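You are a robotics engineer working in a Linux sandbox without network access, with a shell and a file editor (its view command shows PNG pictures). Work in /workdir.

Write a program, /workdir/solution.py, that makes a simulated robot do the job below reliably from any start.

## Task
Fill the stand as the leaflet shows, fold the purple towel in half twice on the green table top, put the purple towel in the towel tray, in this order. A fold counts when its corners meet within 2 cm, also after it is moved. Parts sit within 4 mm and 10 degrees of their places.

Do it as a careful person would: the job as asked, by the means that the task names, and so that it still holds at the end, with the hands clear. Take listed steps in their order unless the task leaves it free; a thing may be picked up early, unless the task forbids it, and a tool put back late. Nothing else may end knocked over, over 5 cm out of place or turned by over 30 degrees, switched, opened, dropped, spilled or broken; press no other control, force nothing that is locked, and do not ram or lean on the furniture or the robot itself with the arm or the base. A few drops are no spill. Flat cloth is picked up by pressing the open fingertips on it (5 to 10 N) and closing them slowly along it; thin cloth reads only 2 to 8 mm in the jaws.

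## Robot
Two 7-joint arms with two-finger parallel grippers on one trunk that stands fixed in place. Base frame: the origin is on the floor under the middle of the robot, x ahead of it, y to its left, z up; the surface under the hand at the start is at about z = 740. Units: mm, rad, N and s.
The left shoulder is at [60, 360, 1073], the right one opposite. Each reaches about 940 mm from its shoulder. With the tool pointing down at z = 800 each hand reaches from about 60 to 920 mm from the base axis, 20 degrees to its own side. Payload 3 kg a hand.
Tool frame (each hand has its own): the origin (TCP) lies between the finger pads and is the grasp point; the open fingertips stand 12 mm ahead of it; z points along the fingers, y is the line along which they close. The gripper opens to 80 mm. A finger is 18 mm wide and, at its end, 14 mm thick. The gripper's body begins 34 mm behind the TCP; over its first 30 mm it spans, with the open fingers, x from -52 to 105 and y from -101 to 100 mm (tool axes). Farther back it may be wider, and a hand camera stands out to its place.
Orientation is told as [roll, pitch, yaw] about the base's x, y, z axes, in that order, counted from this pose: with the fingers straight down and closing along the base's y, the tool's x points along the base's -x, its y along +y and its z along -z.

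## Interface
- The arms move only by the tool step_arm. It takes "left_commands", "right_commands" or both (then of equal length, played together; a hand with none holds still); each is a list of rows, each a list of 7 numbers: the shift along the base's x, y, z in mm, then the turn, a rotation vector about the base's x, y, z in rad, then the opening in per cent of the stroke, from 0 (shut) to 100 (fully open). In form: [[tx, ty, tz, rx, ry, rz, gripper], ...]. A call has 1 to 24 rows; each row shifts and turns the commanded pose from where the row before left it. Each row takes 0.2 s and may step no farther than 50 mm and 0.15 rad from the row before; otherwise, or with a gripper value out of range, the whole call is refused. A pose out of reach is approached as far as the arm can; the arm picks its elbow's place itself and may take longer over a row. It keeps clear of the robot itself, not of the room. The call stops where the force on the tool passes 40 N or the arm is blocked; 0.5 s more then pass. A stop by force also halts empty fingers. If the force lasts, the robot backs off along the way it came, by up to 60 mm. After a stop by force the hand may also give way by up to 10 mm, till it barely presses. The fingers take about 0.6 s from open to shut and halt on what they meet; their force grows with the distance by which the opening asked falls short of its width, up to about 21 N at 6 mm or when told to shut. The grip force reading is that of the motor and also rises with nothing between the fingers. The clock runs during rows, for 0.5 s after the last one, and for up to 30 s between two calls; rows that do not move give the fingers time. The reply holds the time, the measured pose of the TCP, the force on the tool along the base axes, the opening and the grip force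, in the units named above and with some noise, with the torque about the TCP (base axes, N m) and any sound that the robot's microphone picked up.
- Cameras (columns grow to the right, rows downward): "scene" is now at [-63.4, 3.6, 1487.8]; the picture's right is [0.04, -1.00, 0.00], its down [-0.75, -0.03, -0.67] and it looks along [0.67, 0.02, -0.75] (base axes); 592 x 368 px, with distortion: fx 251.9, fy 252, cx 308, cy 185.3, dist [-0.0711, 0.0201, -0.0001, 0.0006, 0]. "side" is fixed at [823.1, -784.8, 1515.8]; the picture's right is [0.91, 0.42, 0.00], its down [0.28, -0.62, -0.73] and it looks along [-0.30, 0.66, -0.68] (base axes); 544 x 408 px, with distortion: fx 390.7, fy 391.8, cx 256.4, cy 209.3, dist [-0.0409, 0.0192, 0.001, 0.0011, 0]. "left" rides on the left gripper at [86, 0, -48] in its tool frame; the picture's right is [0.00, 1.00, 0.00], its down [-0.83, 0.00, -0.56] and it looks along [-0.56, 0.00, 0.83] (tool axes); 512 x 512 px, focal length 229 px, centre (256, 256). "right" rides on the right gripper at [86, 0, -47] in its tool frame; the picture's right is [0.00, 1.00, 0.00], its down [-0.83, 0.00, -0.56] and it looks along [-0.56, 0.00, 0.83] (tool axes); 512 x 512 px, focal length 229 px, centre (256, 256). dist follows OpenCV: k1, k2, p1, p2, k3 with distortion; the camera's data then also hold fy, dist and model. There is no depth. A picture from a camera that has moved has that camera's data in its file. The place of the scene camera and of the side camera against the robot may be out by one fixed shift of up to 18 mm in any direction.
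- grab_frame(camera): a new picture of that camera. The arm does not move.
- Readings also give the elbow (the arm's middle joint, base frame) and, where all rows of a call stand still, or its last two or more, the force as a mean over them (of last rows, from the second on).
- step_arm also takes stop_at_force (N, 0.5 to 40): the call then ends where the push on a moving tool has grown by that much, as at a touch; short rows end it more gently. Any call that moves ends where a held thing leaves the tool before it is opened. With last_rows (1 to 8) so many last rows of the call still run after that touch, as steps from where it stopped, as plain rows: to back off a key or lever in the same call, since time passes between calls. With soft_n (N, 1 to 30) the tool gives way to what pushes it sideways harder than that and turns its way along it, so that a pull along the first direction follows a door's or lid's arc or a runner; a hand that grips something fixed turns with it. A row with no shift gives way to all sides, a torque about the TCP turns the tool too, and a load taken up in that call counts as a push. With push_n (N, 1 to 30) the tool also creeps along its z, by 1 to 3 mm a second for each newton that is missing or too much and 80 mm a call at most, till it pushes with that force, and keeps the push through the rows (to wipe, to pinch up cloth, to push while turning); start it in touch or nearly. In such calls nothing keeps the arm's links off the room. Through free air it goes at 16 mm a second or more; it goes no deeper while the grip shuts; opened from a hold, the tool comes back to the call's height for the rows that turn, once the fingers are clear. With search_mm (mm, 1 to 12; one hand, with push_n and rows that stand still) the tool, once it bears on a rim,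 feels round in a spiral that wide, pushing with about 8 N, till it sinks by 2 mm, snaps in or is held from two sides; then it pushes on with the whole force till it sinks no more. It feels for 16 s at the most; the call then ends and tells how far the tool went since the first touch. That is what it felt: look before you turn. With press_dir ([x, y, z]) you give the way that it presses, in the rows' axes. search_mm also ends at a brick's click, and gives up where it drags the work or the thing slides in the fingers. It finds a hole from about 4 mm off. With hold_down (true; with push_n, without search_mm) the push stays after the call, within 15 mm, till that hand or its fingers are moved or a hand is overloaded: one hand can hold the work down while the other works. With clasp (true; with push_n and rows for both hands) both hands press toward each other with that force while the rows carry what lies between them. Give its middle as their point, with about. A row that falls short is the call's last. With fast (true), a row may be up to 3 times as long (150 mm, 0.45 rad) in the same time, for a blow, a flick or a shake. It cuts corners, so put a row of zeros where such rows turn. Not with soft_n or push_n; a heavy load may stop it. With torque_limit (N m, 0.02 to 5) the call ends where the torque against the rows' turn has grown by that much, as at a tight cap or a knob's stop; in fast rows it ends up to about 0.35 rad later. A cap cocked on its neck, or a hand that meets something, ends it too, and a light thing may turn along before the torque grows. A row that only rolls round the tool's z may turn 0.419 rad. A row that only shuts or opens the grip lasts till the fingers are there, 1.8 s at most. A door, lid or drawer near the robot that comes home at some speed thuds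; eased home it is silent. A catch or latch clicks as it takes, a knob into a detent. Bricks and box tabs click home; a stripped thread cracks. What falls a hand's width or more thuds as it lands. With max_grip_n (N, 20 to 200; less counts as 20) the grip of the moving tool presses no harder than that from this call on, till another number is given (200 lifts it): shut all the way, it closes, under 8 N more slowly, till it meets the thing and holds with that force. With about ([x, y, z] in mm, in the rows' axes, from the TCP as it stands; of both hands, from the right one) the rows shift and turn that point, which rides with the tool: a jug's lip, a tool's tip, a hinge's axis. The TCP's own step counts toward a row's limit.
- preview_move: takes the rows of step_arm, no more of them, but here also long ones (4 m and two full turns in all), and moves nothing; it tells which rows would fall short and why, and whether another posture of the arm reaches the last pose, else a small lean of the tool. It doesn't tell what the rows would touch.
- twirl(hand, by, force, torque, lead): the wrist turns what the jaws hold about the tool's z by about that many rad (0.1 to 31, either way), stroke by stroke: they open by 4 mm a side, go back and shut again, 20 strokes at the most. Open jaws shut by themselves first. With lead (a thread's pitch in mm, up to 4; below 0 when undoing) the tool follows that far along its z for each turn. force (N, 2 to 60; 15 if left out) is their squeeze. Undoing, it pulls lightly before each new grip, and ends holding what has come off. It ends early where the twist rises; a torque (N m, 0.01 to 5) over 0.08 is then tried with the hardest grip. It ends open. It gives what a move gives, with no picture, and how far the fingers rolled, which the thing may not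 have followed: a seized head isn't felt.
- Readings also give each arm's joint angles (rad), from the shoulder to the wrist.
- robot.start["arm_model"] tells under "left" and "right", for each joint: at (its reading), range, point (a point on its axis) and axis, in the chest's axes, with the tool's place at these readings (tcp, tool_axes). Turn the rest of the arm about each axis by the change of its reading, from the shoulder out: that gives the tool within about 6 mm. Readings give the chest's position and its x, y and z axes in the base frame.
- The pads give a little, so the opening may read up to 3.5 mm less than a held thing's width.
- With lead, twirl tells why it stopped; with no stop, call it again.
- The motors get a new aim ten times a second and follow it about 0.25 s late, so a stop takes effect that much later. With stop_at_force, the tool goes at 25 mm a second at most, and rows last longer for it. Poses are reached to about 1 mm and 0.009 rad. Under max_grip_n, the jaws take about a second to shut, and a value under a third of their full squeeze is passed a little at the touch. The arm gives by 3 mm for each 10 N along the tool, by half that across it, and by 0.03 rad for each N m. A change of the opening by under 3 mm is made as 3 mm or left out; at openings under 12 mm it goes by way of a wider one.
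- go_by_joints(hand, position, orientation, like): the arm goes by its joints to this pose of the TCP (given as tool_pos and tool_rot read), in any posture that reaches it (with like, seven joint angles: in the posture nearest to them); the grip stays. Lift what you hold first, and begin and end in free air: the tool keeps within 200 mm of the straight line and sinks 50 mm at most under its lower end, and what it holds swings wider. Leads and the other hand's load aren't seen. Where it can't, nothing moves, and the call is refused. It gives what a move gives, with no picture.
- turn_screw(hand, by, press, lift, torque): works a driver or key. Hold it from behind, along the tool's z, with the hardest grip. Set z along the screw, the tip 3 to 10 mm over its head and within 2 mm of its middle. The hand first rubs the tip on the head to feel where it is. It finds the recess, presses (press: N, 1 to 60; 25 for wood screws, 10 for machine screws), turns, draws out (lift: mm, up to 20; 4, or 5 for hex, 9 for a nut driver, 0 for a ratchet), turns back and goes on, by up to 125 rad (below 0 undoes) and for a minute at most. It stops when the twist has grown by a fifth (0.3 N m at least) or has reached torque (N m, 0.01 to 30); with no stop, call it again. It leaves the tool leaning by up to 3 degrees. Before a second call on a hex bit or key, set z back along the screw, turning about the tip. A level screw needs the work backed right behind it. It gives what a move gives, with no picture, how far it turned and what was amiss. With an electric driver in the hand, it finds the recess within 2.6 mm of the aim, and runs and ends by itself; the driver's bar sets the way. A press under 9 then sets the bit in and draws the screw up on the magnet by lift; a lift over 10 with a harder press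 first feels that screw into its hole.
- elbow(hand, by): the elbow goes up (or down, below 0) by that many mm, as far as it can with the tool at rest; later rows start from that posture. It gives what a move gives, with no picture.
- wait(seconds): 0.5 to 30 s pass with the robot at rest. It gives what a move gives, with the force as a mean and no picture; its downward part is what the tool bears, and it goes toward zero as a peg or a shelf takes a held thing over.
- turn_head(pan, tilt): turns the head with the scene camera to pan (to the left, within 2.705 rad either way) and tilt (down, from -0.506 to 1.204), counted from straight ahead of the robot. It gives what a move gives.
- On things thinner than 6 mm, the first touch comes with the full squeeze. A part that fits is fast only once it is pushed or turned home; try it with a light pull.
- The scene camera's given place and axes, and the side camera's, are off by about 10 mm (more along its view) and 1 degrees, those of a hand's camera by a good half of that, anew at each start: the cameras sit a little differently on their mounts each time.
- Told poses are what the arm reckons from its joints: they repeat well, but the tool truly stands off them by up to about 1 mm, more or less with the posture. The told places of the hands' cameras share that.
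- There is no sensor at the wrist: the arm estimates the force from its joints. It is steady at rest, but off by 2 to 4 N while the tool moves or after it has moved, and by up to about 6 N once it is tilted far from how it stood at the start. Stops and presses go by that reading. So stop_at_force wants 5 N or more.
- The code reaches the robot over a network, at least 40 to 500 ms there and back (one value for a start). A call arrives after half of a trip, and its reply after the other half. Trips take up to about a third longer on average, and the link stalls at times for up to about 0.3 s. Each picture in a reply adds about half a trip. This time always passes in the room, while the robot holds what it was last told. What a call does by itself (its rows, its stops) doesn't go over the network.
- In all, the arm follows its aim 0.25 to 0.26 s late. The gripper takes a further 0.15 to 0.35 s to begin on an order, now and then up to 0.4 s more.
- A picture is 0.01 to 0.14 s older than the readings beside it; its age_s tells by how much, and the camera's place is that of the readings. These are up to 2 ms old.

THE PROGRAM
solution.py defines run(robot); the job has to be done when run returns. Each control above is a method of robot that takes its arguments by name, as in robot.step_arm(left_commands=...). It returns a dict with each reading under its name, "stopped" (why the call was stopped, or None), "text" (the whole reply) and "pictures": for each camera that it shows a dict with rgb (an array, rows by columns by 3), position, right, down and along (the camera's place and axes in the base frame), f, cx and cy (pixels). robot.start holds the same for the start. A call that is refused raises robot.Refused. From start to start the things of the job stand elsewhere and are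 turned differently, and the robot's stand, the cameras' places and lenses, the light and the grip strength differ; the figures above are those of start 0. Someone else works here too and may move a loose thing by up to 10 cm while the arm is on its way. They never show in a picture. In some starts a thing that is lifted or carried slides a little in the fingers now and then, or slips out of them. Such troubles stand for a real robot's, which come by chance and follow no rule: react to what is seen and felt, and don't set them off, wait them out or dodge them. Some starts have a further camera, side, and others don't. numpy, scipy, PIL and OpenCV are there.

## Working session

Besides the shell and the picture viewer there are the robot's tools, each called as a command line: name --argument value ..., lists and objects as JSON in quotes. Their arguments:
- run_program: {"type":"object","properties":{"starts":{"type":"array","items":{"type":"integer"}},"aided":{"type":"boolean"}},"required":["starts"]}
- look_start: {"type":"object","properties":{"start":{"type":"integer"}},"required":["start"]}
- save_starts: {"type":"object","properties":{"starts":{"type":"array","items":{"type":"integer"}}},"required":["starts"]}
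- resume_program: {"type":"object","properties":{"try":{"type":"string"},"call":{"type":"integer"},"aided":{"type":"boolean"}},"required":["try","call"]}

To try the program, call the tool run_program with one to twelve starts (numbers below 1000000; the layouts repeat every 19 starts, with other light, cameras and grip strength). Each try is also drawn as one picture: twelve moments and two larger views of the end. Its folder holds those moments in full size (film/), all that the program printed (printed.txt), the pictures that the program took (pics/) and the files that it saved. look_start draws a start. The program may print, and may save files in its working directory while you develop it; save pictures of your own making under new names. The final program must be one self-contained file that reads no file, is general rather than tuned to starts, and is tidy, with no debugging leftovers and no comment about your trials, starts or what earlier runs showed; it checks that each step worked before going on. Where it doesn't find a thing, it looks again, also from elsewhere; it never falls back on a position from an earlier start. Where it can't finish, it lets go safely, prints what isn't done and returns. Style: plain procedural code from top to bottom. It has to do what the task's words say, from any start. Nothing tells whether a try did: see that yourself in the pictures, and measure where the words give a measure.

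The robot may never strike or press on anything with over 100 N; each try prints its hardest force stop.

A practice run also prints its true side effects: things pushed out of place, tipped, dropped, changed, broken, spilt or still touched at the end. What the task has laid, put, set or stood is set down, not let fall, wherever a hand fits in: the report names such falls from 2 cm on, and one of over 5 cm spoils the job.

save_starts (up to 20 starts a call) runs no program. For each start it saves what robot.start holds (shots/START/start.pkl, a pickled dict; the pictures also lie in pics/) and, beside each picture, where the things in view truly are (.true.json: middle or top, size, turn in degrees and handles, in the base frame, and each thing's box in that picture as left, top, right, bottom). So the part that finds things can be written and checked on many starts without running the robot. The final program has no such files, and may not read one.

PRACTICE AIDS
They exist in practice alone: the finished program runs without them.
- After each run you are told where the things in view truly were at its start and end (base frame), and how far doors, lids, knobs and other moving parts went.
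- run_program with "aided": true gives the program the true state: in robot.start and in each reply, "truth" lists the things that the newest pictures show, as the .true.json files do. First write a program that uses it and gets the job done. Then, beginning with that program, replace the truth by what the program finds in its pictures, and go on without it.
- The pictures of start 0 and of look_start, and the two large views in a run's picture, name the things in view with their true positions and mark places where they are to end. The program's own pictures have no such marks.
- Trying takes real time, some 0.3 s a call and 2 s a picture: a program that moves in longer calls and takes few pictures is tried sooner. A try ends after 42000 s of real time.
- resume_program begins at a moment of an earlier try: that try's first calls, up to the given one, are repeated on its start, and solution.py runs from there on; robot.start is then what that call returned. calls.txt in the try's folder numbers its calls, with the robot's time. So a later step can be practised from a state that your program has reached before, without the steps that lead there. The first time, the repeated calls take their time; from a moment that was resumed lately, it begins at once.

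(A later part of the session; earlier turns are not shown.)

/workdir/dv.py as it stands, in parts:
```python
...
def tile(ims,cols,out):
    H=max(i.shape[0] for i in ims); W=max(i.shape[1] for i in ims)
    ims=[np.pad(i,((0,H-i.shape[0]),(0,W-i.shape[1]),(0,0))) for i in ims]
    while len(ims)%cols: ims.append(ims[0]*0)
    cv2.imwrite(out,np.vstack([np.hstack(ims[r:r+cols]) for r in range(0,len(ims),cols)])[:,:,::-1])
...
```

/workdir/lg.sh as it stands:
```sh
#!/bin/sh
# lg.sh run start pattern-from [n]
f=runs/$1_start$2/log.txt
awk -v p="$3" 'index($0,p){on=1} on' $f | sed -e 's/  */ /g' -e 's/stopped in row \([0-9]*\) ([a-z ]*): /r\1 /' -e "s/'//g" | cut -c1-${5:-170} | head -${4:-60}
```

```bash
cd /workdir
ls runs/004_start13 runs/004_start13/pics runs/005_start13/pics runs/006_start13/pics | head -70; grep towel runs/004_start13/log.txt runs/004_start13/printed.txt | cut -c1-220
```

```text
runs/004_start13:
calls.txt
film
film.png
pics
printed.txt
solution.py

runs/004_start13/pics:
000_left.json
000_left.png
000_right.json
000_right.png
000_scene.json
000_scene.png
000_side.json
000_side.png
008_side.json
008_side.png
011_side.json
011_side.png
013_left.json
013_left.png
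014_scene.json
014_scene.png
020_side.json
020_side.png
021_scene.json
021_scene.png
023_side.json
023_side.png
024_scene.json
024_scene.png
025_left.json
025_left.png
026_right.json
026_right.png

runs/005_start13/pics:
029_right.json
029_right.png
035_right.json
035_right.png
036_side.json
036_side.png
043_side.json
043_side.png
045_left.json
045_left.png
046_right.json
046_right.png
049_side.json
049_side.png
050_scene.json
050_scene.png
052_side.json
052_side.png
057_right.json
057_right.png
058_side.json
058_side.png
059_scene.json
059_scene.png

runs/006_start13/pics:
000_left.json
000_left.png
000_right.json
000_right.png
000_scene.json
runs/004_start13/printed.txt:   towel [[520.0, 15.0, 769.0], [589.0, -62.0, 860.0], [500.0, -51.0, 1244.0], [487.0, -85.0, 1049.0]] 0.11 1273.0
runs/004_start13/printed.txt:   towel [[475.0, -20.0, 749.0], [588.0, -146.0, 744.0], [504.0, -450.0, 926.0], [430.0, -349.0, 743.0]] 0.37 956.0
runs/004_start13/printed.txt:   towel [[655.0, 86.0, 1038.0], [696.0, -17.0, 784.0], [655.0, -386.0, 1005.0], [604.0, -200.0, 849.0]] 0.31 1038.0
runs/004_start13/printed.txt:   towel [[376.0, 86.0, 831.0], [594.0, -15.0, 746.0], [371.0, -385.0, 796.0], [497.0, -197.0, 743.0]] 0.45 831.0grep: runs/004_start13/log.txt: No such file or directory
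```

View /workdir/runs/004_start13/film.png

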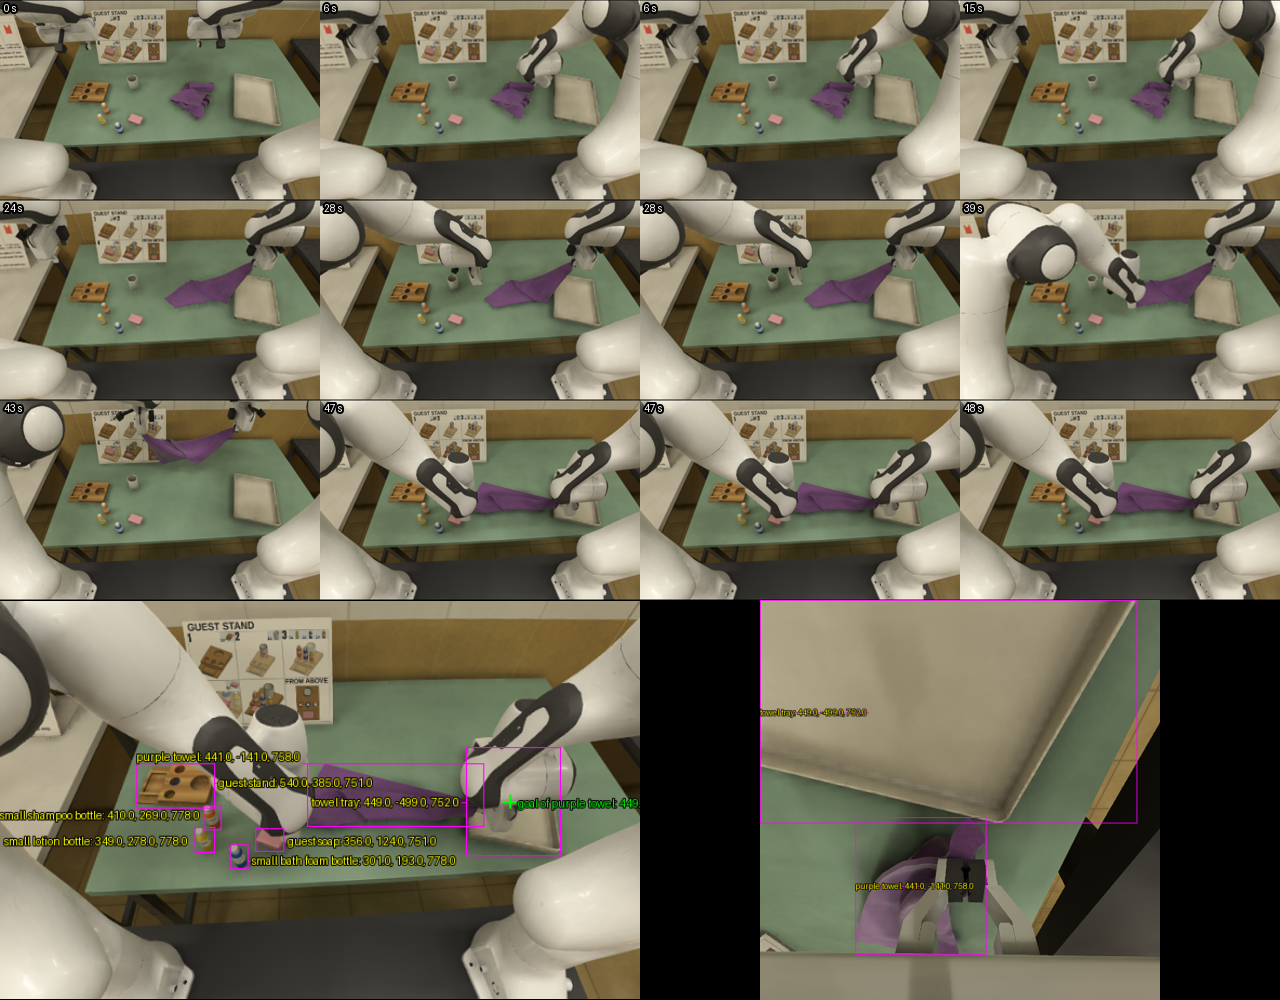

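```bash
cd /workdir; python3 - <<'EOF'
from dv import *
import cv2
def ld(f): return cv2.imread(f)[:,:,::-1]
ims=[]
for f in ('004_start13/pics/020_side','004_start13/pics/023_side','005_start13/pics/049_side','005_start13/pics/058_side'):
    a=ld('runs/'+f+'.png')[40:320,90:440]; ims.append(cv2.resize(a,None,fx=2,fy=2,interpolation=cv2.INTER_CUBIC))
tile(ims,2,'v/a.png')
EOF
cat runs/005_start13/printed.txt runs/005_start13/log.txt 2>/dev/null| grep towel | cut -c1-200
```

```text
   towel [[348.0, 84.0, 756.0], [591.0, -13.0, 746.0], [357.0, -383.0, 765.0], [497.0, -197.0, 743.0]] 0.47 787.0
   towel [[348.0, 84.0, 756.0], [591.0, -13.0, 746.0], [357.0, -383.0, 765.0], [497.0, -197.0, 743.0]] 0.47 787.0
   towel [[348.0, 84.0, 756.0], [591.0, -13.0, 746.0], [357.0, -383.0, 765.0], [497.0, -197.0, 743.0]] 0.47 787.0
   towel [[348.0, 84.0, 756.0], [591.0, -13.0, 746.0], [357.0, -383.0, 765.0], [497.0, -197.0, 743.0]] 0.47 787.0
   towel [[348.0, 84.0, 756.0], [591.0, -13.0, 746.0], [357.0, -383.0, 765.0], [497.0, -197.0, 743.0]] 0.47 787.0
```

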